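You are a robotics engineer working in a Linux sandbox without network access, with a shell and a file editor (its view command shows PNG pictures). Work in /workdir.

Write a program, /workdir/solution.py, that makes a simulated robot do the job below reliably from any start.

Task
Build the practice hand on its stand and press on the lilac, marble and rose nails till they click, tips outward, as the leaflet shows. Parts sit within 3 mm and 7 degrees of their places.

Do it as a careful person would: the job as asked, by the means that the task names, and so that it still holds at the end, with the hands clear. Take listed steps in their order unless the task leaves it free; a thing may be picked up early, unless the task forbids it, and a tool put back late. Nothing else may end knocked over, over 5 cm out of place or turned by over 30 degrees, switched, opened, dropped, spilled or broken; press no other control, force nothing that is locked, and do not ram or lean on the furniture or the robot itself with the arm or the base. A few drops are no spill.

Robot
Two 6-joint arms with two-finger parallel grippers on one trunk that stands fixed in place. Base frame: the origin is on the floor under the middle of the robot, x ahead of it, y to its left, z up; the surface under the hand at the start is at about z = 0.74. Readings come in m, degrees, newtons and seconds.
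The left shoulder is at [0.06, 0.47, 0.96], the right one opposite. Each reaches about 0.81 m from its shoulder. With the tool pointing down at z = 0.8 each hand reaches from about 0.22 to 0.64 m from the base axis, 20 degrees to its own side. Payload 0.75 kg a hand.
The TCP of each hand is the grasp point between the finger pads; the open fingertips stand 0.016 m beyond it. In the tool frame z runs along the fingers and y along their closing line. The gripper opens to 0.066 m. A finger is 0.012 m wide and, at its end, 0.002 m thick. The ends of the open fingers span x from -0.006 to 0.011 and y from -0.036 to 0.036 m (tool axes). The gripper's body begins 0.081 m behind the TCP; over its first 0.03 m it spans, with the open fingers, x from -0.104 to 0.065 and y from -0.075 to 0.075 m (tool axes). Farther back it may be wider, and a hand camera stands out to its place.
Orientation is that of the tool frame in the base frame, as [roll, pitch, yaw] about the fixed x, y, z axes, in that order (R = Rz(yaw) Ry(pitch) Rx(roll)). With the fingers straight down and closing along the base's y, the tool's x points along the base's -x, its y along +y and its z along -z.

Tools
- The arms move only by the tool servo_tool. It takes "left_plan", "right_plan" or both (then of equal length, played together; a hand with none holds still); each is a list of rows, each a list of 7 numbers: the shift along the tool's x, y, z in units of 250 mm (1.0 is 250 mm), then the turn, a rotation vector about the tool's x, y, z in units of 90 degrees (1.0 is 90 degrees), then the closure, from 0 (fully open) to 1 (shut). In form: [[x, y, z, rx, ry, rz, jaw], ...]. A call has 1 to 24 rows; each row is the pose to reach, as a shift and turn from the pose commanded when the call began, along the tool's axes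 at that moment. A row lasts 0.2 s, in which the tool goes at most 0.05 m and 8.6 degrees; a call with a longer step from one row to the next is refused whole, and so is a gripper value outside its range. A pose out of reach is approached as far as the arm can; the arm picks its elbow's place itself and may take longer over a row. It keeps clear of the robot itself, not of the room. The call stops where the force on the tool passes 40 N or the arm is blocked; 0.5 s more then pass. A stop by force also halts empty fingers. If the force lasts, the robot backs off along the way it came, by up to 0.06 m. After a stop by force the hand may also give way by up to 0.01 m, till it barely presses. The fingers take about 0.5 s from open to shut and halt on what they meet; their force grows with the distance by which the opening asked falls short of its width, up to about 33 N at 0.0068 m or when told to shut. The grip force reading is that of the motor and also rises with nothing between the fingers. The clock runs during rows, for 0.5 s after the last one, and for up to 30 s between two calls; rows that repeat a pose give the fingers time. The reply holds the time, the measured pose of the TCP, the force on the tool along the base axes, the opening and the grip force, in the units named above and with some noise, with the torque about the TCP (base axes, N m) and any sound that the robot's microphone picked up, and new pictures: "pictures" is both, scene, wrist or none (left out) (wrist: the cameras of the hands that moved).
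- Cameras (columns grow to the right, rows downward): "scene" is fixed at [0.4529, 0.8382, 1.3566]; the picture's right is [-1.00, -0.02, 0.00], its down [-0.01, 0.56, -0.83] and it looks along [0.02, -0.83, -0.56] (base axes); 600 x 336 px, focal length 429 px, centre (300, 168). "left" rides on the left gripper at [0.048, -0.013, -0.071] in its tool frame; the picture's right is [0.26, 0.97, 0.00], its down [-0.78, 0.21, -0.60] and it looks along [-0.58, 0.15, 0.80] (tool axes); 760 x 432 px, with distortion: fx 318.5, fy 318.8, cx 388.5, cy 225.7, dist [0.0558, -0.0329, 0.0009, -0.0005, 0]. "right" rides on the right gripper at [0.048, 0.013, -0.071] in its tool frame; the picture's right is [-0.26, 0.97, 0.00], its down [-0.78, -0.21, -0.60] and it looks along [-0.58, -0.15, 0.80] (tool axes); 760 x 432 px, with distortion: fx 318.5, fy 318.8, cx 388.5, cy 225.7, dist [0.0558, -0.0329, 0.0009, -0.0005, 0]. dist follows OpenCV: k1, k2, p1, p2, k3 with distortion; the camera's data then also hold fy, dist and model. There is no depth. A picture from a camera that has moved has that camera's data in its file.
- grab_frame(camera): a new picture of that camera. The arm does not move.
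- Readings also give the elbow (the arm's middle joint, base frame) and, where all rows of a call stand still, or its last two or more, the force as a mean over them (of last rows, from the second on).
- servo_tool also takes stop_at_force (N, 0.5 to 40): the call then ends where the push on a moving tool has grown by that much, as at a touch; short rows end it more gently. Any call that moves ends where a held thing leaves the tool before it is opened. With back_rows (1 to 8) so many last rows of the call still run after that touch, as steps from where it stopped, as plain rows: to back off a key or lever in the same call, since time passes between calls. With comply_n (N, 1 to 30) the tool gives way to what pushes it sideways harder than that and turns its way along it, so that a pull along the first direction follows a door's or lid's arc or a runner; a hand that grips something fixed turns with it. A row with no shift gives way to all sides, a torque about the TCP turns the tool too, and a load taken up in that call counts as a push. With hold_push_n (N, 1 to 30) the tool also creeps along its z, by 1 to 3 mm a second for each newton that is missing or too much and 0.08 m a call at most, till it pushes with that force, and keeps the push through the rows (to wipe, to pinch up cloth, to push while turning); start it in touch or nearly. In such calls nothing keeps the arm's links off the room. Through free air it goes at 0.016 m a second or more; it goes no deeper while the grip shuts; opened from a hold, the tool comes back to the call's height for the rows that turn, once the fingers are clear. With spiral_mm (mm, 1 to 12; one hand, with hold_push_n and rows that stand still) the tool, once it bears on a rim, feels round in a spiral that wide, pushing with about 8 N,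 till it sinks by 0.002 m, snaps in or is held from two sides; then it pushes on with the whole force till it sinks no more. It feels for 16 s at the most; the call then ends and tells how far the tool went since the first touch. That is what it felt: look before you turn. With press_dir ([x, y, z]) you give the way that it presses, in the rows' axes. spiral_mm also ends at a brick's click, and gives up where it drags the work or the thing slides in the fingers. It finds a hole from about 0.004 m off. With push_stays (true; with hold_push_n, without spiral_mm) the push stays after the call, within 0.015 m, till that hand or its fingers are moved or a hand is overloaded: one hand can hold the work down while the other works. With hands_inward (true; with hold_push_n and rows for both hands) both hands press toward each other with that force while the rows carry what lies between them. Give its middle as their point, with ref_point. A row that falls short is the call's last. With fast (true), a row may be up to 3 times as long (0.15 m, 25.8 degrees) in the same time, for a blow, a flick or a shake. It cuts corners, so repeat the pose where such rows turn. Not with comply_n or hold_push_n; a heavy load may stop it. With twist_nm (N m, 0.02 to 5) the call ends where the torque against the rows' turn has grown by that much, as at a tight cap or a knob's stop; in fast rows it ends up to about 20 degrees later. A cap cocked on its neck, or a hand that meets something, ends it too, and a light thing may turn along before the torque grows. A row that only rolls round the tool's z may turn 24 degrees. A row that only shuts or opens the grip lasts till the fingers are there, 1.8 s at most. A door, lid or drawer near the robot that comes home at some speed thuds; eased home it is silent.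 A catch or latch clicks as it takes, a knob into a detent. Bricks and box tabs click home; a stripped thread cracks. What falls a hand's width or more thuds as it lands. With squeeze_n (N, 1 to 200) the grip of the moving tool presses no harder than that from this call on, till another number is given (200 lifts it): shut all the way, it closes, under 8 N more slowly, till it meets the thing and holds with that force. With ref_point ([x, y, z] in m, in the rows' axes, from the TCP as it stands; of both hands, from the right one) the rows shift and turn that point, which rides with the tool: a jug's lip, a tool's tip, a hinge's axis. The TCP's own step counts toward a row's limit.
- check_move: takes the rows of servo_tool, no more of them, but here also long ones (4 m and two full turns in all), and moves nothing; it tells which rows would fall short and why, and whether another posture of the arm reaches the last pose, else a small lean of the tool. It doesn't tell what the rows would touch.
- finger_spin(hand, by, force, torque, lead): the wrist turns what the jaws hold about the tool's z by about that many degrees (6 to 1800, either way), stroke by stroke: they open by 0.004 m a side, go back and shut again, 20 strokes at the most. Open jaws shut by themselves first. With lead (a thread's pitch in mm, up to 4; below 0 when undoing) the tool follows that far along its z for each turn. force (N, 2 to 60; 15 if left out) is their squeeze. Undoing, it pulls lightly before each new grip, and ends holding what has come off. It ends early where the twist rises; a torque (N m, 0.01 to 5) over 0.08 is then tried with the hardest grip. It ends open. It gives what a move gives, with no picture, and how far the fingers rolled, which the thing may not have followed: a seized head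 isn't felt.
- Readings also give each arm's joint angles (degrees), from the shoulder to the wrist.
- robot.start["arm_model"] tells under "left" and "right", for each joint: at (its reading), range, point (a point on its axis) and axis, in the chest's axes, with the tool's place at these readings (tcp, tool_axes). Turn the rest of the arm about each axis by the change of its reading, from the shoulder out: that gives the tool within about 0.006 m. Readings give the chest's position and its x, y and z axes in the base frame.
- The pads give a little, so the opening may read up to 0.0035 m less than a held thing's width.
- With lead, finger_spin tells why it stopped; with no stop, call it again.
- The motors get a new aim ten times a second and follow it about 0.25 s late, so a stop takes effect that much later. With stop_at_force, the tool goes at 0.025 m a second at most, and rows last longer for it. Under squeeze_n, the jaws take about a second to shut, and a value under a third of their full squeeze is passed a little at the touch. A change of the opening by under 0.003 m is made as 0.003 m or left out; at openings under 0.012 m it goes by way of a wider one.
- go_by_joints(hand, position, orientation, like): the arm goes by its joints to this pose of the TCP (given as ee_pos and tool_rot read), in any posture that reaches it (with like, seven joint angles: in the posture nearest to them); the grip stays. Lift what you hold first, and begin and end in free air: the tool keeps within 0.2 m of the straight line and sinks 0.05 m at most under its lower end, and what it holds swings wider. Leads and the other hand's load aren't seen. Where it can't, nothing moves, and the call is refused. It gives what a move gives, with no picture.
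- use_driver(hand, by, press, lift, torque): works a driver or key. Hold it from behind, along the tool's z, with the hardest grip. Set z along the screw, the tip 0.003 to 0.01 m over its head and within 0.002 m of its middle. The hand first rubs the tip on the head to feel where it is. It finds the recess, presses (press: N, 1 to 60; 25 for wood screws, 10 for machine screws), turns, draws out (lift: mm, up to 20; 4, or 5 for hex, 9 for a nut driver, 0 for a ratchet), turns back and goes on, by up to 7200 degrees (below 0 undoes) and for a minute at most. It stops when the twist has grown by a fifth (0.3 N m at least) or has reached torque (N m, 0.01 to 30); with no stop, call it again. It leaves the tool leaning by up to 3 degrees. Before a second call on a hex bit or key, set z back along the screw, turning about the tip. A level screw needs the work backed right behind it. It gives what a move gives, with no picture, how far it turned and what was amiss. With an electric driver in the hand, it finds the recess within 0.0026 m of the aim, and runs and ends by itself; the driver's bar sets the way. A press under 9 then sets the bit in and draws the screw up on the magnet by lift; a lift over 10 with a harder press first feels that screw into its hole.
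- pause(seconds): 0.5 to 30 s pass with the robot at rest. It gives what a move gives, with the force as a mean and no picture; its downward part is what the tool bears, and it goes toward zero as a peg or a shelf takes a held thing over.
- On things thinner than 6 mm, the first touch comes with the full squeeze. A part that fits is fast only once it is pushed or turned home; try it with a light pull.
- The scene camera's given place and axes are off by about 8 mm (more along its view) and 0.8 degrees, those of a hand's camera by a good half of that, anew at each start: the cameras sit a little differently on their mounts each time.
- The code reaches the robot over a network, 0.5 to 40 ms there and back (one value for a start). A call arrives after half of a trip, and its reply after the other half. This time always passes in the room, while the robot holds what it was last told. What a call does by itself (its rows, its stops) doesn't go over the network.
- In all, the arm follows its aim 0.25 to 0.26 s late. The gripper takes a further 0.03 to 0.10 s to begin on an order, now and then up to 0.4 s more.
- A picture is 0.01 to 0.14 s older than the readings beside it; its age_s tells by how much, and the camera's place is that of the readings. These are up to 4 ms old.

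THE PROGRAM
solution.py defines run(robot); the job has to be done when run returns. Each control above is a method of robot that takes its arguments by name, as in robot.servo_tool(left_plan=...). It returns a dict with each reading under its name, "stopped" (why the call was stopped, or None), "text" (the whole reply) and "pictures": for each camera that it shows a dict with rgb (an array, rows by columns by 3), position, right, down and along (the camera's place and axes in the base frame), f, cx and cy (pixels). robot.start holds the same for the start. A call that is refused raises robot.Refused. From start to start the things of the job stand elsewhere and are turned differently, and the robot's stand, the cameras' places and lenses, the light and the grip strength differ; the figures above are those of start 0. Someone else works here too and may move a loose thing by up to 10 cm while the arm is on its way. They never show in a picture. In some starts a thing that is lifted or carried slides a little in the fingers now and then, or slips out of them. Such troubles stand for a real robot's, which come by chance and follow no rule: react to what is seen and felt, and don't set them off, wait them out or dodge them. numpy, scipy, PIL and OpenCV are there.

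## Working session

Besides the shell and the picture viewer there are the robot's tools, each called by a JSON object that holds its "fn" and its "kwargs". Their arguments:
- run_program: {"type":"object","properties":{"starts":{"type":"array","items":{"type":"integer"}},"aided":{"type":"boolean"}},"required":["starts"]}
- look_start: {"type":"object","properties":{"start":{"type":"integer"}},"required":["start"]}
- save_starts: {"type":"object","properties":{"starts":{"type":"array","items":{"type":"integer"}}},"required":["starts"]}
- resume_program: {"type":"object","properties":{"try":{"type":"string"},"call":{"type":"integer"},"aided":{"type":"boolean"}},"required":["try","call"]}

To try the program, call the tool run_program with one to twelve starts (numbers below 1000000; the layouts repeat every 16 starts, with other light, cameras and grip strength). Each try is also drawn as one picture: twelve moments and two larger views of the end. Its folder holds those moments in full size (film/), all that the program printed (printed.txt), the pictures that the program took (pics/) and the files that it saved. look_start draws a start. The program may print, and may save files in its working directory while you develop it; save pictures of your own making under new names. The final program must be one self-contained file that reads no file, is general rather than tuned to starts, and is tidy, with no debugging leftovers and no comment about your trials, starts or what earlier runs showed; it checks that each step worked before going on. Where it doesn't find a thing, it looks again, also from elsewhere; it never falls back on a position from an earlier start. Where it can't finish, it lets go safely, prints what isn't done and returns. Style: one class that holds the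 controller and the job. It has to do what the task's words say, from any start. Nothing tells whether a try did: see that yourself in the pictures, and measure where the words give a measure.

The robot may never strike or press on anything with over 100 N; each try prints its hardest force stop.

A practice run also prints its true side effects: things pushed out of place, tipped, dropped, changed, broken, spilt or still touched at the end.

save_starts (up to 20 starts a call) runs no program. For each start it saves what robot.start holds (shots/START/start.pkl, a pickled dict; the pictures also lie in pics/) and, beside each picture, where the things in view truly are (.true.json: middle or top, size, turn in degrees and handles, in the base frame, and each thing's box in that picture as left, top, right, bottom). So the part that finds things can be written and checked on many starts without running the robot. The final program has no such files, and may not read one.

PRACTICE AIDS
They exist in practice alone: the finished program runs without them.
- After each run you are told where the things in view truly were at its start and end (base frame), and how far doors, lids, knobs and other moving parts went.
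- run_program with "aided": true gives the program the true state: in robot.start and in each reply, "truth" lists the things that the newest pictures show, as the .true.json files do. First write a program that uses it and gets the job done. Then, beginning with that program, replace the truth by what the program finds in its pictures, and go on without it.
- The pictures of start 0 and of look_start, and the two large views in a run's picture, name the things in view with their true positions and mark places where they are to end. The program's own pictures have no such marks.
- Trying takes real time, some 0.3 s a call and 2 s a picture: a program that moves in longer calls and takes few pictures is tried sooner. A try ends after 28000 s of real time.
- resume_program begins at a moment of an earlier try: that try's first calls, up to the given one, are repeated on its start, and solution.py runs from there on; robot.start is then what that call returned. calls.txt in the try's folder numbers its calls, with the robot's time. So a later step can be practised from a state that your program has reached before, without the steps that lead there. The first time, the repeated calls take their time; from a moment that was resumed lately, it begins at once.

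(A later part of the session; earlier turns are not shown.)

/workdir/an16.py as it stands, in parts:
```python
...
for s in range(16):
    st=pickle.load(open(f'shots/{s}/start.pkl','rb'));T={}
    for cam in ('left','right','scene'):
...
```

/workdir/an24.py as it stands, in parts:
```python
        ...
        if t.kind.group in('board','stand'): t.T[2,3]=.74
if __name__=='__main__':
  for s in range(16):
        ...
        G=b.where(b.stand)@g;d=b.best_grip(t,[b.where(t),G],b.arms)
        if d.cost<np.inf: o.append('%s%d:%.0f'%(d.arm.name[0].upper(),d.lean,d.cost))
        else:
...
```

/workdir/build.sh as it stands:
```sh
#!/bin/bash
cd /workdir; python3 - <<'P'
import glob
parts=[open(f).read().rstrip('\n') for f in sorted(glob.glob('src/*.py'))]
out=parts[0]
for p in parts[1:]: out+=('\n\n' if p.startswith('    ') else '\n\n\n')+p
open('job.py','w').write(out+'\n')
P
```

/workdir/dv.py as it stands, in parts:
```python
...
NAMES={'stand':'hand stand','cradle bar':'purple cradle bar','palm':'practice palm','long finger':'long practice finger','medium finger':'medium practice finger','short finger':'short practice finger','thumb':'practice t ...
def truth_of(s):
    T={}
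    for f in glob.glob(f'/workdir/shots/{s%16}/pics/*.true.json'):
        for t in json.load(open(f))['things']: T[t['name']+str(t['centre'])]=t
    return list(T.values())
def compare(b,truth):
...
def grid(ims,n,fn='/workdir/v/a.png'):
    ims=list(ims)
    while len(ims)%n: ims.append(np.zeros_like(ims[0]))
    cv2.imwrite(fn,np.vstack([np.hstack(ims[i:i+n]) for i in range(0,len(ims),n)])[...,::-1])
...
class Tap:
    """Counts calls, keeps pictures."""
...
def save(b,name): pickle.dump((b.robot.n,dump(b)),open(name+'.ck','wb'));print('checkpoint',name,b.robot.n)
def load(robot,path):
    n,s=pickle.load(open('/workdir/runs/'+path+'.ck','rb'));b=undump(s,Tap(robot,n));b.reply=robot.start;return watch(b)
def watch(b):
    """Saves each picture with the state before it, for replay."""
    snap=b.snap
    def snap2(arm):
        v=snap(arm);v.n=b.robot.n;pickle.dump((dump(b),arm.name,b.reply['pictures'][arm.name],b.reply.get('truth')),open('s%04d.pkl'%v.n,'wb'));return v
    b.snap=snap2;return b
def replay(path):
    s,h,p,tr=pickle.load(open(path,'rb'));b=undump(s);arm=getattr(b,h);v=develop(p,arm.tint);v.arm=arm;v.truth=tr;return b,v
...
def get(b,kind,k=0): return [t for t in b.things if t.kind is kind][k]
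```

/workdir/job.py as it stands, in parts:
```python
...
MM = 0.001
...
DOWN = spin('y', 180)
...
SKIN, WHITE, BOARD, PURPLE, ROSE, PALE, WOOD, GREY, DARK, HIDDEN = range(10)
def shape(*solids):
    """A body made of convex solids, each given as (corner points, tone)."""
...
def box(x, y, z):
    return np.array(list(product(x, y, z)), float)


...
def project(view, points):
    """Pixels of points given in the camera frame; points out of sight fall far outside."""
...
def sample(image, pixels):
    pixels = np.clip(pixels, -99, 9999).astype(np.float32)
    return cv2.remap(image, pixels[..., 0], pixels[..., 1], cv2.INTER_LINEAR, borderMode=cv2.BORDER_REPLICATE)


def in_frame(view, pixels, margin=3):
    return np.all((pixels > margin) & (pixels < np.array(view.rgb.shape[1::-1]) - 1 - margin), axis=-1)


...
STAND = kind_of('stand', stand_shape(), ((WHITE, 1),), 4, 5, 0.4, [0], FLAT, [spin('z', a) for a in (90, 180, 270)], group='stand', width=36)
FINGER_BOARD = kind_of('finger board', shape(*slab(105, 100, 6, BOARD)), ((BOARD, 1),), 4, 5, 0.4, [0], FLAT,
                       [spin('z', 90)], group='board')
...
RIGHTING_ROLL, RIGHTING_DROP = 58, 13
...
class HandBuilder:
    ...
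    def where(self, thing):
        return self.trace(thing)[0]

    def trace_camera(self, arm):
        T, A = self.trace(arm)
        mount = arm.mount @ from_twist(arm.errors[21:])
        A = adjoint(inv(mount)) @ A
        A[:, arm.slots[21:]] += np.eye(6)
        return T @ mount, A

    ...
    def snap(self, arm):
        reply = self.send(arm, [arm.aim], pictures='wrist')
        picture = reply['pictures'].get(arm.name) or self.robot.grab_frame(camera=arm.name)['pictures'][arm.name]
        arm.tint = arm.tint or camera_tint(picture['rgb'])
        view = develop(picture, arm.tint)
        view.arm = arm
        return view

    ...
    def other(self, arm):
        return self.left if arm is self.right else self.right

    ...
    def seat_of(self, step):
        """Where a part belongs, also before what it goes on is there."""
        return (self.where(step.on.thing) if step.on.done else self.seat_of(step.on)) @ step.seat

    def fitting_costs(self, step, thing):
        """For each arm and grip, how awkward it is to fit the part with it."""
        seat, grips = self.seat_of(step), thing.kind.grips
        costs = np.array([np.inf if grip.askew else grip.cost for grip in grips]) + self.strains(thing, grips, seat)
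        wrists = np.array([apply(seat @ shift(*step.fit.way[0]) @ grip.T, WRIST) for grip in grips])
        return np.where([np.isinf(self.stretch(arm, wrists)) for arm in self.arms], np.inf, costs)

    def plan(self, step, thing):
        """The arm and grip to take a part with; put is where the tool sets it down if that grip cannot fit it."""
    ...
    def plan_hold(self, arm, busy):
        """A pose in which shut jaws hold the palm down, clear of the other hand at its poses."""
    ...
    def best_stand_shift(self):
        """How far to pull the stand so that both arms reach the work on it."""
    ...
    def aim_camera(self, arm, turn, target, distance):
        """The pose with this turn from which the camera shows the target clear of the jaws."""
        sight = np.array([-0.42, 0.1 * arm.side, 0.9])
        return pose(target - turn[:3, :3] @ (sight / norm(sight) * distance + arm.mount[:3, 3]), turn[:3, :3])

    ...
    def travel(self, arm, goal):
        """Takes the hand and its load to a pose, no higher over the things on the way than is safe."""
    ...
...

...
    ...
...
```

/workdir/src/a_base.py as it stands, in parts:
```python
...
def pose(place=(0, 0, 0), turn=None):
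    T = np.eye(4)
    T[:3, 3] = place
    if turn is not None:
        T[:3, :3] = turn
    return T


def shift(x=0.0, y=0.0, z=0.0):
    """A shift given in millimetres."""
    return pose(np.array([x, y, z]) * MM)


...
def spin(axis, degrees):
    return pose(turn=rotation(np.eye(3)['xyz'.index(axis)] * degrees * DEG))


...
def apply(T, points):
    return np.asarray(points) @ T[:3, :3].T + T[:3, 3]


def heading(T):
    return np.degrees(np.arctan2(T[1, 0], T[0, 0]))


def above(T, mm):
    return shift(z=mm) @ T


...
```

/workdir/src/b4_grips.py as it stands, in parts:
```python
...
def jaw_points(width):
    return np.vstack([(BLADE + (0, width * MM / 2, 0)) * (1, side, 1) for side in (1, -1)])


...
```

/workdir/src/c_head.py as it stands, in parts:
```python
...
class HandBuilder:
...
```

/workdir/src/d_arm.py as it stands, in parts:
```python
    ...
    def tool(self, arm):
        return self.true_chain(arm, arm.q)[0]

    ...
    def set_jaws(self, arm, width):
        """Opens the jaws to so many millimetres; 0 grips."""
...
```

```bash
        self.put_down(arm, plan.put)
P
cat > src/h_job.py <<'P'
    # ------------------------------------------------------------ the job

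    def work(self):
        return list(self.steps.values())[1:]

    def survey(self):
        """Looks over the table from several sides with each hand, which also calibrates the arms."""
        xs, votes = np.arange(0.14, 0.42, 0.002), 0
        self.park(self.left)
        for arm in (self.right, self.left):
            for x, y, distance, yaw, pitch in SURVEY:
                self.set_jaws(arm, 66 if yaw else 20)
                turn = spin('z', yaw * arm.side) @ spin('y', -pitch) @ DOWN
                self.travel(arm, self.aim_camera(arm, turn, (x, y * arm.side, TABLE), distance))
                view = self.snap(arm)
                self.calibrate_camera(view)
                self.observe(view)
                self.discover(view)
                camera = self.trace_camera(arm)[0]
                votes = votes + edge_votes(view, camera, self.scene(camera, self.known()), xs)
            self.park(arm)
        self.table_edge = xs[votes >= 0.6 * votes.max()].max()
        for thing in self.known():
            if thing.kind.group not in ('stand', 'board'):
                self.rest(thing)

    def find(self, kind):
        """The loose things of a kind; if none is known, looks where one was last and then all over the table."""
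        def found():
            return [thing for thing in self.known() if thing.kind is kind and not any(step.thing is thing and step.done for step in self.work())]

        lasts = [thing.last for thing in self.things if thing.kind is kind and thing.T is None and thing.last is not None]
        places = list(product((0.33, 0.46, 0.58), (0.04, -0.12, -0.26, -0.4, 0.2, 0.36)))
        if lasts:
            places.sort(key=lambda place: norm(place - lasts[0][:2]))
        views = [(last, distance, yaw) for last in lasts for distance, yaw in ((0.26, 0), (0.22, 80), (0.22, -60))]
        for target, distance, yaw in views + [(place, 0.26, yaw) for yaw in (10, 80) for place in places]:
            if found():
                break
            self.inspect(target, distance, yaw)
        if not found():
            raise LookupError(f'no {kind.name} is to be seen')
        return found()

    def place_stand(self):
        """Pulls the stand nearer by its key if the work on it would be hard to reach."""
        self.find(STAND)
        move = self.best_stand_shift()
        if move.any():
            T = self.where(self.stand)
            costs = sum(self.strains(self.stand, STAND.grips, at) for at in (T, pose(move) @ T)) + [grip.cost for grip in STAND.grips]
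            plan = self.cheapest(costs, STAND.grips)
            if np.isfinite(plan.cost):
                plan.hold = plan.grip.T
                self.grasp(self.stand, plan)
                self.move(plan.arm, pose(move * (1 + 0.005 / norm(move))) @ self.tool(plan.arm), 5)
                self.let_go(plan.arm)
                self.declare(self.stand, pose([*self.stand.T[:2, 3], TABLE]) @ spin('z', heading(self.stand.T)), FLAT / 2)
                self.review(plan.arm)

    def misfit(self, step, thing):
        """A part's shift (mm) and turn (degrees) from its seat."""
        return to_twist(inv(self.seat_of(step)) @ self.where(thing)) / spread(1, 1)

    def engaged(self, step, thing):
        """Whether a finger has its peg in its socket."""
        off = self.misfit(step, thing)
        return step.kind.group == 'finger' and -step.fit.depth + 2 < off[1] < 5 and norm(off[[0, 2]]) < 5 and norm(off[3:]) < 15

    def fetch(self, step):
        """Takes the part for a step in a grip that can fit it, by way of a free spot if need be."""
        for _ in range(4):
            things = self.find(step.kind)
            things = [thing for thing in things if self.engaged(step, thing)] or things
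            thing, plan = min(((thing, self.plan(step, thing)) for thing in things), key=lambda option: option[1].cost)
            if np.isinf(plan.cost):
                self.lose(thing)
                raise Setback(f'the {thing.kind.name} cannot be gripped as it lies')
            self.grasp(thing, plan)
            if plan.put is None:
                return plan.arm
            self.put_down(plan.arm, plan.put)
        raise Setback(f'the {step.kind.name} does not come to lie as it should')

    def station(self, step, arm, offset):
        """The tool pose that has the held part this far (mm) from its seat."""
        return self.seat_of(step) @ shift(*offset) @ inv(arm.load.T)

    def align(self, step, arm, offset, across, along, tries):
        """Brings the engaging point of the held part to a station, to so many millimetres across and along its way."""
        self.settle(arm, self.station(step, arm, offset), apply(arm.load.T, np.array(step.fit.point) * MM),
                    np.where(step.fit.out, along, across), self.seat_of(step)[:3, :3], tries)

    def watch(self, arm, play=0.0):
        """Looks at the held part and the stand, which may have slid by so many millimetres."""
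        self.loosen(self.stand, spread((play, play, 0), (0, 0, play / 2)))
        self.look(arm)
        if not any(thing.seen for thing in (self.stand, *self.family(self.stand))):
            raise Setback('the stand is not where it was')
        if arm.load.seen is False:
            raise Setback(f'the {arm.load.kind.name} is not in the jaws as it was')

    def present(self, step, arm):
        """Carries the held part to the last station before its seat."""
        self.rise(arm, 15)
        self.look(arm)
        self.travel(arm, self.station(step, arm, step.fit.way[0]))
        self.watch(arm, 1)
        self.move(arm, self.station(step, arm, step.fit.way[1]))
        self.watch(arm)

    def nudge(self, step):
        """Where to try next (mm across the way) after a part has not gone in."""
        a, b = ((0, 0), (0, 0), (0, 1), (0, -1), (1, 0), (-1, 0))[step.failures % 6]
        return 1.3 * np.array([a, b * abs(step.fit.out[2]), b * abs(step.fit.out[1])])

    def slide_in(self, step, arm):
        """Slides the held cradle bar, palm or finger into its seat."""
        out, depth, nudge = step.fit.out, step.fit.depth, self.nudge(step)
        if not self.engaged(step, arm.load):
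            self.present(step, arm)
            self.align(step, arm, out * (depth + 2) + nudge, 0.5, 1, 10)
            self.move(arm, self.station(step, arm, out * (depth - 3.5) + nudge), 3)
            self.align(step, arm, out * (depth - 3.5) + nudge, 0.7, 3, 3)
            self.move(arm, self.station(step, arm, out * (depth - 8)), 3)
            self.watch(arm, 2.5)
            off = self.misfit(step, arm.load)
            if (off[:3] + np.cross(off[3:] * DEG, step.fit.point)) @ out > depth - 3.5:
                self.move(arm, self.station(step, arm, step.fit.way[1]))
                raise Setback(f'the {step.name} did not go in')
        for _ in range(3):
            self.move(arm, self.station(step, arm, -out), 3)
            if step.kind is CRADLE:
                for force in (5, 10):
                    self.press(arm, self.station(step, arm, (0, 0, 0)), TIP[:3, 3], force)
                self.relax(arm)
            self.watch(arm, 1.5)
            off = self.misfit(step, arm.load)
            if (off[:3] + np.cross(off[3:] * DEG, step.fit.point)) @ out < 1:
                break
        self.let_go(arm, step.on.thing)

    def hold_palm(self, arm, busy):
        """Holds the palm down, as a push on a fingertip would lever it off its key."""
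        hold, palm = self.plan_hold(arm, busy), self.steps['palm'].thing
        if np.isinf(hold.cost):
            raise Setback('the other hand cannot reach the palm')
        self.set_jaws(arm, 66)
        self.travel(arm, above(self.where(palm) @ hold.T, 30))
        self.look(arm)
        self.set_jaws(arm, 0)
        goal = self.where(palm) @ hold.T
        self.move(arm, above(goal, 3), 5)
        self.settle(arm, above(goal, 1.5), TIP[:3, 3], (2, 2, 1.5), tries=4)
        for force in (6, 12, 18):
            self.press(arm, goal, TIP[:3, 3], force)

    def press_on(self, step, arm):
        """Presses the held nail onto its finger till it clicks."""
        helper, nail, nudge = self.other(arm), arm.load, self.nudge(step)
        self.present(step, arm)
        self.hold_palm(helper, [self.station(step, arm, (0, 0, mm)) for mm in (0, 30)])
        self.watch(arm, 0.7)
        self.align(step, arm, nudge + (0, 0, 3), 0.5, 1, 10)
        clicks, goal = self.clicks, self.station(step, arm, nudge)
        for force in (2, 4, 6, 8, 11, 14, 17, 20, 23, 26, 29, 32):
            if self.press(arm, goal, apply(nail.T, (0, 3 * MM, 0)), force) > 4.5 or self.clicks > clicks:
                break
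        if self.clicks == clicks:
            raise Setback(f'the {step.name} did not click')
        step.thing, step.done = nail, True
        self.let_go(arm, step.on.thing)
        self.relax(helper)
        self.rise(helper, 30)
        self.park(helper)

    def sits(self, step):
        """Whether a part was seen in its seat, as far as the last look showed it."""
        off = self.misfit(step, step.thing)
        return step.thing.seen is not False and norm(off[:3]) < 2.5 and norm(off[3:]) < 5

    def install(self, step):
        arm = next((arm for arm in self.arms if arm.load), None) or self.fetch(step)
        thing = arm.load
        if step.kind.group == 'nail':
            self.press_on(step, arm)
        else:
            self.slide_in(step, arm)
        step.thing = thing
        self.loosen(thing, spread(1, 2))
        self.loosen(self.stand, spread((1, 1, 0), (0, 0, 0.5)))
        self.look(arm)
        if not step.done and not self.sits(step):
            self.review(arm)
            if not self.sits(step):
                self.undo(step)
                raise Setback(f'the {step.name} does not sit in its place')
        step.done = True

    def undo(self, step):
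        """Takes a part as loose again."""
        step.done = False
        if step.thing.seen is False:
            self.lose(step.thing)
        else:
            self.hand_over(step.thing, None)

    def review(self, arm=None, yaw=45):
        """Looks at the stand and all that is on it from farther away."""
        if self.stand.T is not None:
            self.loosen(self.stand, FLAT / 3)
            for thing in self.family(self.stand):
                self.loosen(thing, spread(0.7, 1))
            self.inspect(apply(self.where(self.stand), (0, -0.03, 0)), 0.24, yaw, arm)
            if not any(thing.seen for thing in (self.stand, *self.family(self.stand))):
                self.lose(self.stand)
        self.find(STAND)

    def recover(self, step):
        """Gets both hands clear after a setback; keeps a part in the jaws only for a second try."""
        for arm in sorted(self.arms, key=lambda arm: not arm.load):
            self.relax(arm)
            if arm.load is self.stand:
                self.let_go(arm)
            elif arm.load and self.engaged(step, arm.load):
                self.let_go(arm)
            elif apply(self.tool(arm), TIP[:3, 3])[2] < TABLE + 0.075:
                self.rise(arm, 30)
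        for arm in self.arms:
            if arm.load and (arm.load.seen is False or step.failures % 3 == 0):
                self.park(self.other(arm))
                self.set_aside(arm, step)
        self.review()

    def attempt(self, step, action):
        """Tries something till it works, up to a limit."""
        troubled = False
        for _ in range(10):
            try:
                if troubled:
                    self.recover(step)
                if troubled and step.done and step.on:
                    return
                return action()
            except Setback as trouble:
                print(f'{step.name}: {trouble}')
                step.failures += 1
                troubled = True
        raise LookupError(f'the {step.name} could not be put in place')

    def run(self):
        try:
            self.survey()
            self.attempt(self.steps['stand'], self.place_stand)
            for step in self.work():
                self.attempt(step, lambda: self.install(step))
        except LookupError as trouble:
            print(trouble)
        for arm in self.arms:
            self.park(arm)
        missing = [step.name for step in self.work() if not step.done]
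        print('Not done: ' + ', '.join(missing) if missing else 'The hand is built and all five nails have clicked.')
P
cat > src/z_run.py <<'P'
def run(robot):
    HandBuilder(robot).run()
P
python3 - <<'P'
import os;os.chdir('/workdir')
def sub(f,a,b):
    s=open('src/'+f).read();assert s.count(a)==1,(f,a,s.count(a));open('src/'+f,'w').write(s.replace(a,b))
sub('c_head.py',"GROUPS =","""# x, y on the arm's own side, distance, heading and pitch of the first looks
SURVEY = ((0.46, 0.03, 0.28, -45, 5), (0.44, 0.21, 0.30, 0, -20), (0.54, 0.21, 0.28, -10, -10),
          (0.43, 0.29, 0.27, -75, -15), (0.45, 0.15, 0.26, 60, -10))
GROUPS =""")
sub('c_head.py',"on=None, done=True)","on=None, done=True, failures=0)")
P
./build.sh && python3 -c "import job" && wc -l job.py
```

```text
1584 job.py
```

```bash
cd /workdir && cat > an27.py <<'P'
from dv import *
def fresh(s):
    b=HandBuilder(Bag(start=pickle.load(open(f'shots/{s}/start.pkl','rb'))))
    T=[x for x in truth_of(s) if 'nail' not in x['name']];used=[];B=[x for x in T if x['name']=='finger board'][0]['centre']
    T+=[dict(name=n+' nail',centre=[B[0]-.073,B[1]+.08-.04*k,.7608],yaw=-90,tilt=0) for k,n in enumerate(('marble','lilac','rose','marble','lilac'))]
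    for t in b.things:
        c=[x for x in T if x['name']==NAMES.get(t.kind.name,t.kind.name) and not any(x is u for u in used)]
        x=c[0];used.append(x);t.T=pose(x['centre'])@spin('z',x['yaw'])@spin('y',90 if x['tilt']==90 else 0)@pose(-t.kind.body.centre)
        if t.kind.group in('board','stand'): t.T[2,3]=.74
    b.table_edge=B[0]-.19;b.leaflet=b.stand.T[:2,3]+(.12,.03);return b
def lean(T): return np.degrees(np.arccos(-T[2,2]))
if __name__=='__main__':
  for s in map(int,sys.argv[1:]):
    b=fresh(s);o=[];t0=time.time();mv=b.best_stand_shift();b.stand.T=pose(mv)@b.stand.T
    for st in b.work():
        w=''
        for _ in range(3):
            t,p=min(((t,b.plan(st,t)) for t in b.find(st.kind)),key=lambda x:x[1].cost)
            if np.isinf(p.cost): w+='XX';break
            w+='%s%d:%.0f'%(p.arm.name[0].upper(),lean(b.where(t)@p.hold),p.cost)
            if p.put is None: break
            T=p.put@inv(p.hold);c=apply(T,t.kind.body.centre)
            if abs(T[2,0])>.3: T=T@spin('y',-np.degrees(np.arctan2(-T[2,0],T[2,2])));T[2,3]-=RIGHTING_DROP*MM
            t.T=T;w+='>(%d,%d,%d|%d)>'%(c[0]*1e3,c[1]*1e3,c[2]*1e3-740,heading(T))
        if st.kind.group=='nail' and p.cost<np.inf:
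            h=b.plan_hold(b.other(p.arm),[above(b.seat_of(st),m)@p.hold for m in (0,30)]);w+='h%.0f'%h.cost
        t.T=st.seat;t.parent=st.on.thing;st.thing=t;st.done=True;o.append(w)
    print(s,mv[:2]*1e3,' '.join(o),'%.0fs'%(time.time()-t0),flush=True)
P
export OMP_NUM_THREADS=1; (python3 an27.py 0 1 2 3 4 5 6 7 > v/p1.txt 2>&1 &  python3 an27.py 8 9 10 11 12 13 14 15 > v/p2.txt 2>&1; wait); cat v/p1.txt v/p2.txt
```

```text
0 [0. 0.] L0:0 L24:2 R24:2 R15:1 R0:14>(249,-35,8|180)>L0:0 R0:9>(313,-11,7|-149)>L0:0 R15:1 R15:1h10 R32:8h3 R7:0h11 R0:9>(265,-35,2|0)>L0:0hinf R15:1h8 33s
1 [-45.   0.] L0:0 L24:2 R24:14>(315,12,8|180)>L0:0 R15:1 R0:11>(315,-35,8|180)>L7:0 R0:9>(299,-11,7|180)>L0:0 R15:1 R15:1h9 R0:9>(299,-11,2|0)>L0:0hinf R7:0h10 R0:9>(299,-11,2|0)>L0:0hinf R7:0h12 33s
2 [-135.   35.] L0:0 L7:0 XX R32:3 R8:10>(381,-11,8|-90)>L15:1 R32:29>(365,-11,7|-90)>L7:1 R24:2 R32:7h0 R0:9>(349,-11,2|59)>L7:0hinf R24:1h2 R0:9>(349,-11,2|59)>L7:0hinf R15:1h6 26s
3 [-60. -10.] L0:0 L15:1 R24:2 R15:1 R0:9>(249,-35,8|180)>L0:0 R0:9>(265,-35,7|180)>L0:0 R15:1 R15:1h5 R32:7h2 R7:0h7 R0:9>(265,-35,2|0)>L0:0hinf R7:0h9 32s
4 [-105.  -20.] L0:0 L24:10 R24:2 R7:0 R31:17>(349,-131,8|180)>R24:5 R0:16>(349,-131,7|180)>L32:7 R15:1 R7:0h11 R24:3h12 R0:0hinf R0:14>(349,-107,2|-120)>L32:6h7 R7:0h11 34s
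5 [0. 0.] L0:0 L31:3 R24:3 R15:1 R0:9>(297,-11,8|-120)>L0:0 R0:9>(313,-11,7|-149)>L0:0 R15:12>(521,-251,9|0)>R24:2 R15:1h10 R40:8h2 R7:0h12 R0:9>(265,-35,2|0)>L0:0hinf R15:1h8 40s
6 [-75.  20.] L0:0 L24:2 R7:0 R0:0 R15:4 R0:13>(299,-155,7|180)>L32:4 R7:0 R0:0h18 R15:2h16 R0:0h13 R0:10>(299,-83,2|-149)>L15:1h14 R0:0hinf 35s
7 [0. 0.] L0:0 L24:2 R24:5 R24:2 R0:9>(297,-11,8|-120)>L0:0 R0:9>(313,-11,7|-149)>L0:0 R15:11>(313,-35,9|-90)>R24:2 R24:2h5 R0:9>(265,-35,2|0)>L0:0hinf R15:1h6 R0:9>(265,-35,2|0)>L0:0hinf R15:1h8 34s
8 [0. 0.] L0:0 L31:4 R24:7 R15:1 R0:9>(249,-35,8|180)>L0:0 R0:9>(313,-11,7|-149)>L0:0 R24:2 R15:1h14 R40:10h3 R7:1h14 R0:9>(265,-35,2|0)>L0:0hinf R15:1h8 33s
9 [-90.  10.] L0:0 L24:2 R7:0 R0:0 R0:10 R24:10 R7:0 R0:0h14 R7:1hinf R0:0h8 R32:10h7 R0:0hinf 27s
10 [0. 0.] L0:0 L24:1 R32:4 R16:2 R0:9>(281,-11,8|-120)>L0:0 R0:9>(313,-11,7|-149)>L0:0 R15:1 R24:2h5 R0:9>(265,-35,2|0)>L0:0hinf R15:1h8 R0:9>(265,-35,2|0)>L0:0hinf R15:1h8 29s
11 [-90.  20.] L0:0 L24:2 R24:2 R7:0 R8:9>(299,-35,8|180)>L7:0 R0:9>(299,-35,7|180)>L7:0 R7:0 R7:1h15 R24:10h13 R0:0hinf R0:9>(299,-35,2|180)>L7:0hinf R7:0h13 32s
12 [-150.   20.] L15:1 L0:0 R24:7 R31:10 R24:9 R15:4 R16:13>(299,-107,9|180)>L24:3 R0:10>(331,-83,2|59)>L24:2h14 R31:7hinf R0:9>(299,-83,2|0)>L15:1h10 R15:4hinf R31:4hinf 34s
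13 [-75.  20.] L0:0 L24:2 R15:1 R7:0 R15:6 R15:14>(299,-131,7|180)>L24:4 R7:0 R0:0hinf R15:4hinf R0:0hinf R0:10>(299,-83,2|-149)>L15:1h13 R0:0hinf 38s
14 [-90.  20.] L0:0 L24:3 R7:0 R7:0 R16:12>(299,-59,8|180)>L15:1 R0:10>(299,-59,7|180)>L15:1 R8:0 R0:0h17 R15:2h15 R0:0h12 R0:10>(299,-83,2|0)>L15:1hinf R0:0hinf 39s
15 [0. 0.] L0:0 L24:3 R7:9>(347,-11,8|-120)>L7:0 R32:3 R0:9>(299,-11,8|180)>L0:0 R24:13>(315,-11,7|-90)>L0:0 R24:2 R40:6h2 R0:9>(315,-11,2|59)>L0:0hinf R24:1h6 R0:9>(315,-11,2|59)>L0:0hinf R24:1h5 32s
```

```bash
cd /workdir && cat > an28.py <<'P'
from an27 import *
for s,mv in ((0,0),(0,-60),(15,0),(15,-60),(9,-90),(9,-45)):
  b=fresh(s);b.stand.T=shift(mv)@b.stand.T
  for st in b.work():
    t=b.find(st.kind)[0]
    if st.kind.group=='nail':
        give=b.fitting_costs(st,t);o=[]
        for k,arm in enumerate(b.arms):
            for g in np.argsort(give[k])[:4]:
                if give[k,g]>12: break
                G=t.kind.grips[g].T;h=b.plan_hold(b.other(arm),[above(b.seat_of(st),m)@G for m in (0,30)])
                o.append('%s%d%s:%.0f+%.0f'%(arm.name[0],np.degrees(np.arcsin(G[1,2])),'c' if G[1,0]<0 else 'f',give[k,g],h.cost))
        print(s,mv,st.name,*o,'| free',*['%.0f'%b.plan_hold(a,[]).cost for a in b.arms])
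    t.T=st.seat;t.parent=st.on.thing;st.thing=t;st.done=True
P
OMP_NUM_THREADS=1 python3 an28.py; python3 - <<'P'
import cv2,numpy as np,glob
F=sorted(glob.glob('/workdir/runs/027_start15/film/*'));print(F[-4:],cv2.imread(F[-1]).shape)
P
```

```text
0 0 middle nail l0c:0+inf l-7c:0+inf l8c:0+inf l16c:1+inf r16c:1+10 r24c:1+5 r8c:2+14 r32c:3+1 | free 0 3
0 0 ring nail l0c:0+inf l-7c:0+inf l8c:0+inf l-15c:1+inf r32c:8+3 r40c:8+2 r24c:9+13 r48c:9+1 | free 0 3
0 0 index nail l8c:1+inf l0c:1+inf l16c:1+inf l-7c:2+inf r8c:0+11 r16c:1+6 r24c:1+5 r7f:2+3 | free 0 3
0 0 little nail l0c:0+inf l-7c:0+inf l8c:0+inf l-15c:1+inf | free 0 3
0 0 thumb nail r16c:1+8 r24c:1+4 r8c:2+14 r32c:3+3 | free 0 3
0 -60 middle nail l0c:0+inf l-7c:0+inf l8c:0+inf l-15c:1+inf r8c:0+7 r16c:1+4 r0c:1+11 r24c:1+3 | free 0 2
0 -60 ring nail l0c:0+inf l-7c:0+inf l8c:0+inf l-15c:1+inf r24c:4+6 r32c:4+2 r16c:5+10 r40c:6+0 | free 0 2
0 -60 index nail l0c:0+inf l-7c:0+inf l8c:0+inf l-15c:1+inf r0c:0+7 r8c:0+6 r16c:1+3 r24c:1+2 | free 0 2
0 -60 little nail l0c:0+inf l-7c:0+inf l8c:0+inf l-15c:1+inf | free 0 2
0 -60 thumb nail l-15c:2+inf l-23c:2+inf l-31c:3+inf l-7c:3+inf r8c:0+7 r16c:1+6 r0c:1+inf r24c:1+3 | free 0 2
15 0 middle nail l0c:0+inf l-7c:0+inf l8c:0+inf l-15c:1+inf r40c:6+2 r32c:6+2 r48c:7+1 r31f:8+1 | free 0 5
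15 0 ring nail l0c:0+inf l-7c:0+inf l8c:0+inf l-15c:1+inf | free 0 5
15 0 index nail l0c:0+inf l8c:0+inf l-7c:0+inf l16c:1+inf r24c:1+6 r16c:2+8 r32c:3+2 r23f:3+1 | free 0 5
15 0 little nail l0c:0+inf l-7c:0+inf l8c:0+inf l-15c:1+inf | free 0 5
15 0 thumb nail r24c:1+5 r16c:3+8 r32c:3+3 r40c:7+2 | free 0 5
15 -60 middle nail l0c:0+inf l-7c:0+inf l8c:0+inf l-15c:1+inf r24c:3+4 r32c:3+1 r40c:4+0 r16c:5+6 | free 0 3
15 -60 ring nail l0c:0+inf l-7c:0+inf l8c:0+inf l-15c:1+inf | free 0 3
15 -60 index nail l0c:0+inf l-7c:0+inf l8c:0+inf l-15c:1+inf r16c:1+5 r8c:1+7 r24c:1+3 r32c:3+1 | free 0 3
15 -60 little nail l0c:0+inf l-7c:0+inf l8c:0+inf l-15c:1+inf | free 0 3
15 -60 thumb nail l-15c:2+inf l-7c:2+inf l-23c:2+inf l0c:3+inf r16c:1+6 r8c:1+11 r24c:1+4 r32c:3+3 | free 0 3
9 -90 middle nail l0c:0+inf l8c:0+inf l-7c:0+inf l16c:1+inf r0c:0+14 r8c:0+9 r-7c:0+inf r16c:1+6 | free 0 1
9 -90 ring nail l0c:0+inf l-7c:0+inf l8c:0+inf l16c:1+inf r8c:0+inf r16c:1+12 r0c:1+inf r24c:1+8 | free 0 1
9 -90 index nail l0c:5+inf l-7c:5+inf l8c:5+inf l-15c:6+inf r0c:0+9 r-7c:0+inf r8c:0+7 r16c:1+5 | free 0 1
9 -90 little nail l0c:0+inf l-7c:0+inf l8c:0+inf l-15c:1+inf r24c:6+inf r16c:6+inf r32c:7+8 r8c:7+inf | free 0 1
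9 -90 thumb nail l-31c:11+inf r0c:0+inf r8c:0+10 r16c:1+6 r24c:2+4 | free 0 1
9 -45 middle nail l8c:1+inf l16c:1+inf l24c:2+inf l0c:2+inf r0c:0+inf r8c:0+13 r16c:1+9 r24c:1+5 | free 1 2
9 -45 ring nail l0c:0+inf l8c:0+inf l-7c:0+inf l16c:1+inf r16c:1+inf r24c:1+12 r8c:2+inf r32c:3+5 | free 1 2
9 -45 index nail r0c:0+inf r8c:0+10 r16c:1+7 r-7c:1+inf | free 1 2
9 -45 little nail l0c:0+inf l8c:0+inf l-7c:0+inf l16c:1+20 r32c:11+inf r40c:12+6 | free 1 2
9 -45 thumb nail r8c:0+12 r16c:1+7 r24c:1+5 r0c:2+inf | free 1 2
['/workdir/runs/027_start15/film/08_487s.png', '/workdir/runs/027_start15/film/09_513s.png', '/workdir/runs/027_start15/film/10_513s.png', '/workdir/runs/027_start15/film/11_513s.png'] (400, 640, 3)
```

```bash
cd /workdir && cat > solution.py <<'P'
import sys; sys.path.insert(0,'/workdir')
from dv import *
def run(robot):
    b=watch(HandBuilder(Tap(robot)));l,r=b.left,b.right
    b.survey();save(b,'survey');print('edge',b.table_edge);print(compare(b,truth_of(15)))
    b.set_jaws(r,13)
    for yaw in (0,90,-90,-150):
        T=pose((0.36,-0.13,0.90))@spin('z',yaw)@DOWN;b.travel(r,T)
        if yaw==0: b.travel(l,b.aim_camera(l,spin('z',-90)@spin('y',-60)@DOWN,apply(T,(0,0,-.1)),.33))
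        b.snap(l)
P
```

```text
(no output)
```

{"fn": "run_program", "kwargs": {"starts": [15]}}

```text
start 15: the program ran to its end; ended at 119 s after 43 calls; force stops 0; side effects: none; picture: runs/029_start15/film.png
truly, at the start (base frame, m): hand stand middle [0.479, 0.081, 0.759], turned -93.0 degrees; purple cradle bar middle [0.37, 0.303, 0.756], turned -90.0 degrees; practice palm middle [0.482, 0.302, 0.758], turned -90.0 degrees; long practice finger middle [0.482, -0.09, 0.754], turned -90.0 degrees; practice thumb middle [0.496, -0.13, 0.755], turned -90.0 degrees; medium practice finger middle [0.487, -0.17, 0.754], turned -90.0 degrees; short practice finger middle [0.588, -0.223, 0.748], turned -57.0 degrees; medium practice finger middle [0.487, -0.25, 0.754], turned -90.0 degrees; marble nail middle [0.372, -0.09, 0.76], turned -90.0 degrees; lilac nail middle [0.372, -0.13, 0.76], turned -90.0 degrees; rose nail middle [0.372, -0.17, 0.76], turned -90.0 degrees; marble nail middle [0.372, -0.21, 0.76], turned -90.0 degrees; lilac nail middle [0.372, -0.25, 0.76], turned -90.0 degrees; finger board middle [0.445, -0.17, 0.749], turned -90.0 degrees; palm board middle [0.448, 0.303, 0.743], turned -90.0 degrees; leaflet middle [0.752, 0.121, 0.873], turned -82.0 degrees
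truly, at the end (base frame, m): hand stand middle [0.479, 0.081, 0.759], turned -93.0 degrees; purple cradle bar middle [0.37, 0.303, 0.756], turned -90.0 degrees; practice palm middle [0.482, 0.302, 0.758], turned -90.0 degrees; long practice finger middle [0.482, -0.09, 0.754], turned -90.0 degrees; practice thumb middle [0.496, -0.13, 0.755], turned -90.0 degrees; medium practice finger middle [0.487, -0.17, 0.754], turned -90.0 degrees; short practice finger middle [0.588, -0.223, 0.748], turned -57.0 degrees; medium practice finger middle [0.487, -0.25, 0.754], turned -90.0 degrees; marble nail middle [0.372, -0.09, 0.76], turned -90.0 degrees; lilac nail middle [0.372, -0.13, 0.76], turned -90.0 degrees; rose nail middle [0.372, -0.17, 0.76], turned -90.0 degrees; marble nail middle [0.372, -0.21, 0.76], turned -90.0 degrees; lilac nail middle [0.372, -0.25, 0.76], turned -90.0 degrees; finger board middle [0.445, -0.17, 0.749], turned -90.0 degrees; palm board middle [0.448, 0.303, 0.743], turned -90.0 degrees; leaflet middle [0.752, 0.121, 0.873], turned -82.0 degrees
checkpoint survey 29
edge 0.2660000000000001
stand -0,1,0|-0|t0/0  finger -1,0,-6|-0|t0/0  palm b -1,1,-0|-0|t0/0  cradle -2,2,-0|-0|t7/0  palm -0,1,-0|-0|t1/0  long f -1,0,0|-0|t0/0  medium -1,0,0|-0|t0/0  medium -1,-0,0|-0|t0/0  short  -1,-1,-0|0|t0/0  thumb -1,0,0|-0|t0/0  marble -2,1,1|-2|t0/0  marble -2,1,1|-4|t0/0  lilac  -2,0,1|-2|t0/0  lilac  -2,1,1|-2|t0/0  rose n -2,1,1|-1|t0/0
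```

```bash
cd /workdir && cat > an29.py <<'P'
from dv import *
F=sorted(glob.glob('runs/029_start15/s0*.pkl'))[-4:];ims=[]
for f in F:
    b,v=replay(f);cam=b.trace_camera(b.left)[0];T=inv(cam)@b.tool(b.right);im=np.clip(v.rgb/255,0,1)**.5*255
    # rectify onto the plane through the tool axis that faces the camera
    e=inv(T)[:3,3];ax=0 if abs(e[1])>abs(e[0]) else 1;print(e*1e3)
    us,zs=np.arange(-130,130,.7),np.arange(-230,30,.7);P=np.zeros((len(zs),len(us),3));P[...,ax]=us[None];P[...,2]=zs[:,None]
    px=project(v,apply(T,P*MM));o=np.ascontiguousarray((sample(im.astype(np.float32),px)*in_frame(v,px)[...,None]).astype(np.uint8))
    for u in range(-100,101,50): cv2.line(o,(int((u+130)/.7),0),(int((u+130)/.7),999),(0,255,255),1) ;cv2.putText(o,'xy'[ax]+str(u),(int((u+130)/.7)+2,365),0,.35,(255,0,0))
    for z in range(-200,1,50): cv2.line(o,(0,int((z+230)/.7)),(999,int((z+230)/.7)),(0,255,255),1);cv2.putText(o,str(z),(0,int((z+230)/.7)-2),0,.35,(255,0,0))
    ims.append(o)
grid(ims,4)
P
python3 an29.py
```

```text
[  29.1  326.9 -125.7]
[-327.5   24.8 -125.6]
[ 326.5  -26.8 -122.6]
[ 140.8 -297.4 -127.5]
```

View /workdir/v/a.png

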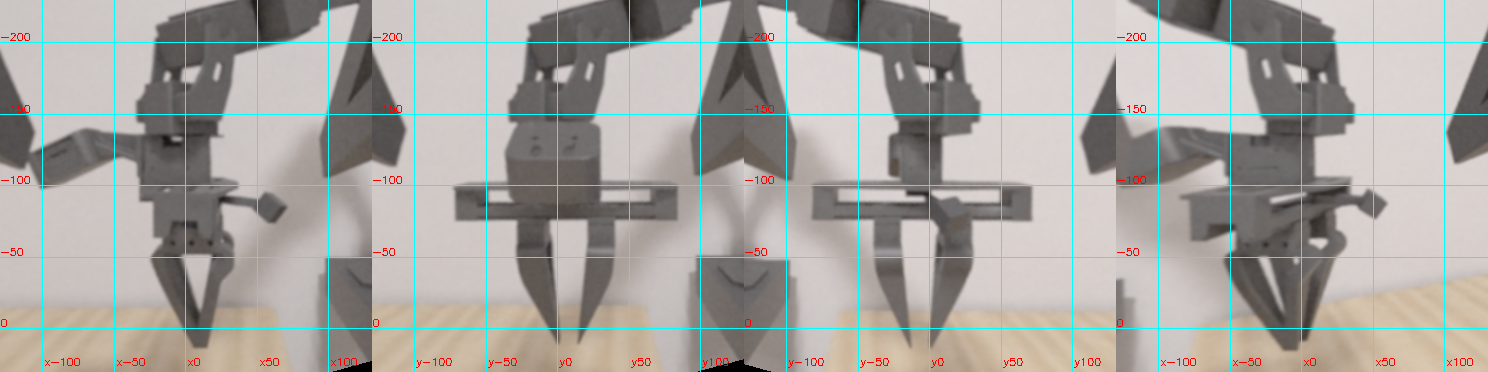

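```bash
cd /workdir && cat > ed.py <<'P'
import os;os.chdir('/workdir')
def sub(f,a,b):
    s=open('src/'+f).read();assert s.count(a)==1,(f,a,s.count(a));open('src/'+f,'w').write(s.replace(a,b))
def between(f,a,z,b):
    s=open('src/'+f).read();assert s.count(a)==1,(f,a,s.count(a));i=s.index(a);j=s.index(z,i+1) if z else len(s);open('src/'+f,'w').write(s[:i]+b+s[j:])
P
python3 - <<'P'
from ed import *
f='b4_grips.py'
between(f,'HOUSING = ','BLADE = ','''# rail, jaw roots, motor, bracket, camera and wrist
BLOCKS = (((-20, 30), (-75, 75), (-104, -77)), ((-33, 30), (-45, 45), (-77, -45)), ((-35, 20), (-24, 24), (-140, -104)),
          ((-108, -35), (-26, 26), (-142, -96)), ((30, 66), (-27, 27), (-98, -70)), ((-36, 36), (-36, 36), (-220, -140)))
HOUSING = np.vstack([box(*(np.linspace(low, high, 2 + (high - low) // 26) for low, high in block)) for block in BLOCKS]) * MM
''')
between(f,'OTHER_HAND = ','def distance_to','''OTHER_HAND = shape(*[(box(*(np.add(span, (-8, 8)) for span in block)), DARK) for block in BLOCKS], (jaw_points(28) / MM, DARK))


''')
P
./build.sh; OMP_NUM_THREADS=1 python3 an28.py
```

```text
0 0 middle nail l0c:0+inf l-7c:0+inf l8c:0+inf l16c:1+13 r16c:1+3 r24c:1+2 r8c:2+4 r32c:3+1 | free 0 3
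0 0 ring nail l0c:0+10 l-7c:0+inf l8c:0+9 l-15c:1+inf r32c:8+2 r40c:8+1 r24c:9+4 r48c:9+0 | free 0 3
0 0 index nail l8c:1+inf l0c:1+inf l16c:1+inf l-7c:2+inf r8c:0+5 r16c:1+2 r24c:1+2 r7f:2+1 | free 0 3
0 0 little nail l0c:0+7 l-7c:0+10 l8c:0+7 l-15c:1+11 | free 0 3
0 0 thumb nail r16c:1+4 r24c:1+3 r8c:2+7 r32c:3+2 | free 0 3
0 -60 middle nail l0c:0+inf l-7c:0+inf l8c:0+12 l-15c:1+inf r8c:0+3 r16c:1+1 r0c:1+5 r24c:1+1 | free 0 2
0 -60 ring nail l0c:0+9 l-7c:0+15 l8c:0+8 l-15c:1+inf r24c:4+2 r32c:4+1 r16c:5+2 r40c:6+0 | free 0 2
0 -60 index nail l0c:0+inf l-7c:0+inf l8c:0+inf l-15c:1+inf r0c:0+5 r8c:0+3 r16c:1+2 r24c:1+1 | free 0 2
0 -60 little nail l0c:0+7 l-7c:0+9 l8c:0+7 l-15c:1+11 | free 0 2
0 -60 thumb nail l-15c:2+inf l-23c:2+inf l-31c:3+inf l-7c:3+inf r8c:0+6 r16c:1+4 r0c:1+9 r24c:1+3 | free 0 2
15 0 middle nail l0c:0+inf l-7c:0+inf l8c:0+inf l-15c:1+inf r40c:6+1 r32c:6+1 r48c:7+1 r31f:8+1 | free 0 5
15 0 ring nail l0c:0+12 l-7c:0+inf l8c:0+11 l-15c:1+inf | free 0 5
15 0 index nail l0c:0+inf l8c:0+inf l-7c:0+inf l16c:1+inf r24c:1+2 r16c:2+3 r32c:3+1 r23f:3+1 | free 0 5
15 0 little nail l0c:0+10 l-7c:0+12 l8c:0+9 l-15c:1+13 | free 0 5
15 0 thumb nail r24c:1+3 r16c:3+4 r32c:3+2 r40c:7+1 | free 0 5
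15 -60 middle nail l0c:0+inf l-7c:0+inf l8c:0+13 l-15c:1+inf r24c:3+1 r32c:3+0 r40c:4+0 r16c:5+2 | free 0 3
15 -60 ring nail l0c:0+9 l-7c:0+16 l8c:0+8 l-15c:1+inf | free 0 3
15 -60 index nail l0c:0+inf l-7c:0+inf l8c:0+inf l-15c:1+inf r16c:1+2 r8c:1+4 r24c:1+1 r32c:3+1 | free 0 3
15 -60 little nail l0c:0+7 l-7c:0+9 l8c:0+7 l-15c:1+11 | free 0 3
15 -60 thumb nail l-15c:2+inf l-7c:2+inf l-23c:2+inf l0c:3+inf r16c:1+4 r8c:1+6 r24c:1+3 r32c:3+2 | free 0 3
9 -90 middle nail l0c:0+inf l8c:0+12 l-7c:0+inf l16c:1+8 r0c:0+7 r8c:0+4 r-7c:0+12 r16c:1+3 | free 0 1
9 -90 ring nail l0c:0+9 l-7c:0+14 l8c:0+8 l16c:1+6 r8c:0+7 r16c:1+5 r0c:1+11 r24c:1+3 | free 0 1
9 -90 index nail l0c:5+inf l-7c:5+inf l8c:5+19 l-15c:6+inf r0c:0+6 r-7c:0+9 r8c:0+4 r16c:1+2 | free 0 1
9 -90 little nail l0c:0+7 l-7c:0+9 l8c:0+7 l-15c:1+11 r24c:6+6 r16c:6+7 r32c:7+4 r8c:7+16 | free 0 1
9 -90 thumb nail l-31c:11+inf l-39c:11+inf r0c:0+9 r8c:0+7 r16c:1+5 r24c:2+3 | free 0 1
9 -45 middle nail l8c:1+14 l16c:1+12 l24c:2+7 l0c:2+inf r0c:0+8 r8c:0+6 r16c:1+4 r24c:1+2 | free 1 2
9 -45 ring nail l0c:0+9 l8c:0+8 l-7c:0+20 l16c:1+7 r16c:1+6 r24c:1+4 r8c:2+8 r32c:3+3 | free 1 2
9 -45 index nail r0c:0+6 r8c:0+6 r16c:1+3 r-7c:1+9 | free 1 2
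9 -45 little nail l0c:0+7 l8c:0+7 l-7c:0+9 l16c:1+6 r32c:11+6 r40c:12+3 | free 1 2
9 -45 thumb nail r8c:0+7 r16c:1+4 r24c:1+3 r0c:2+9 | free 1 2
```

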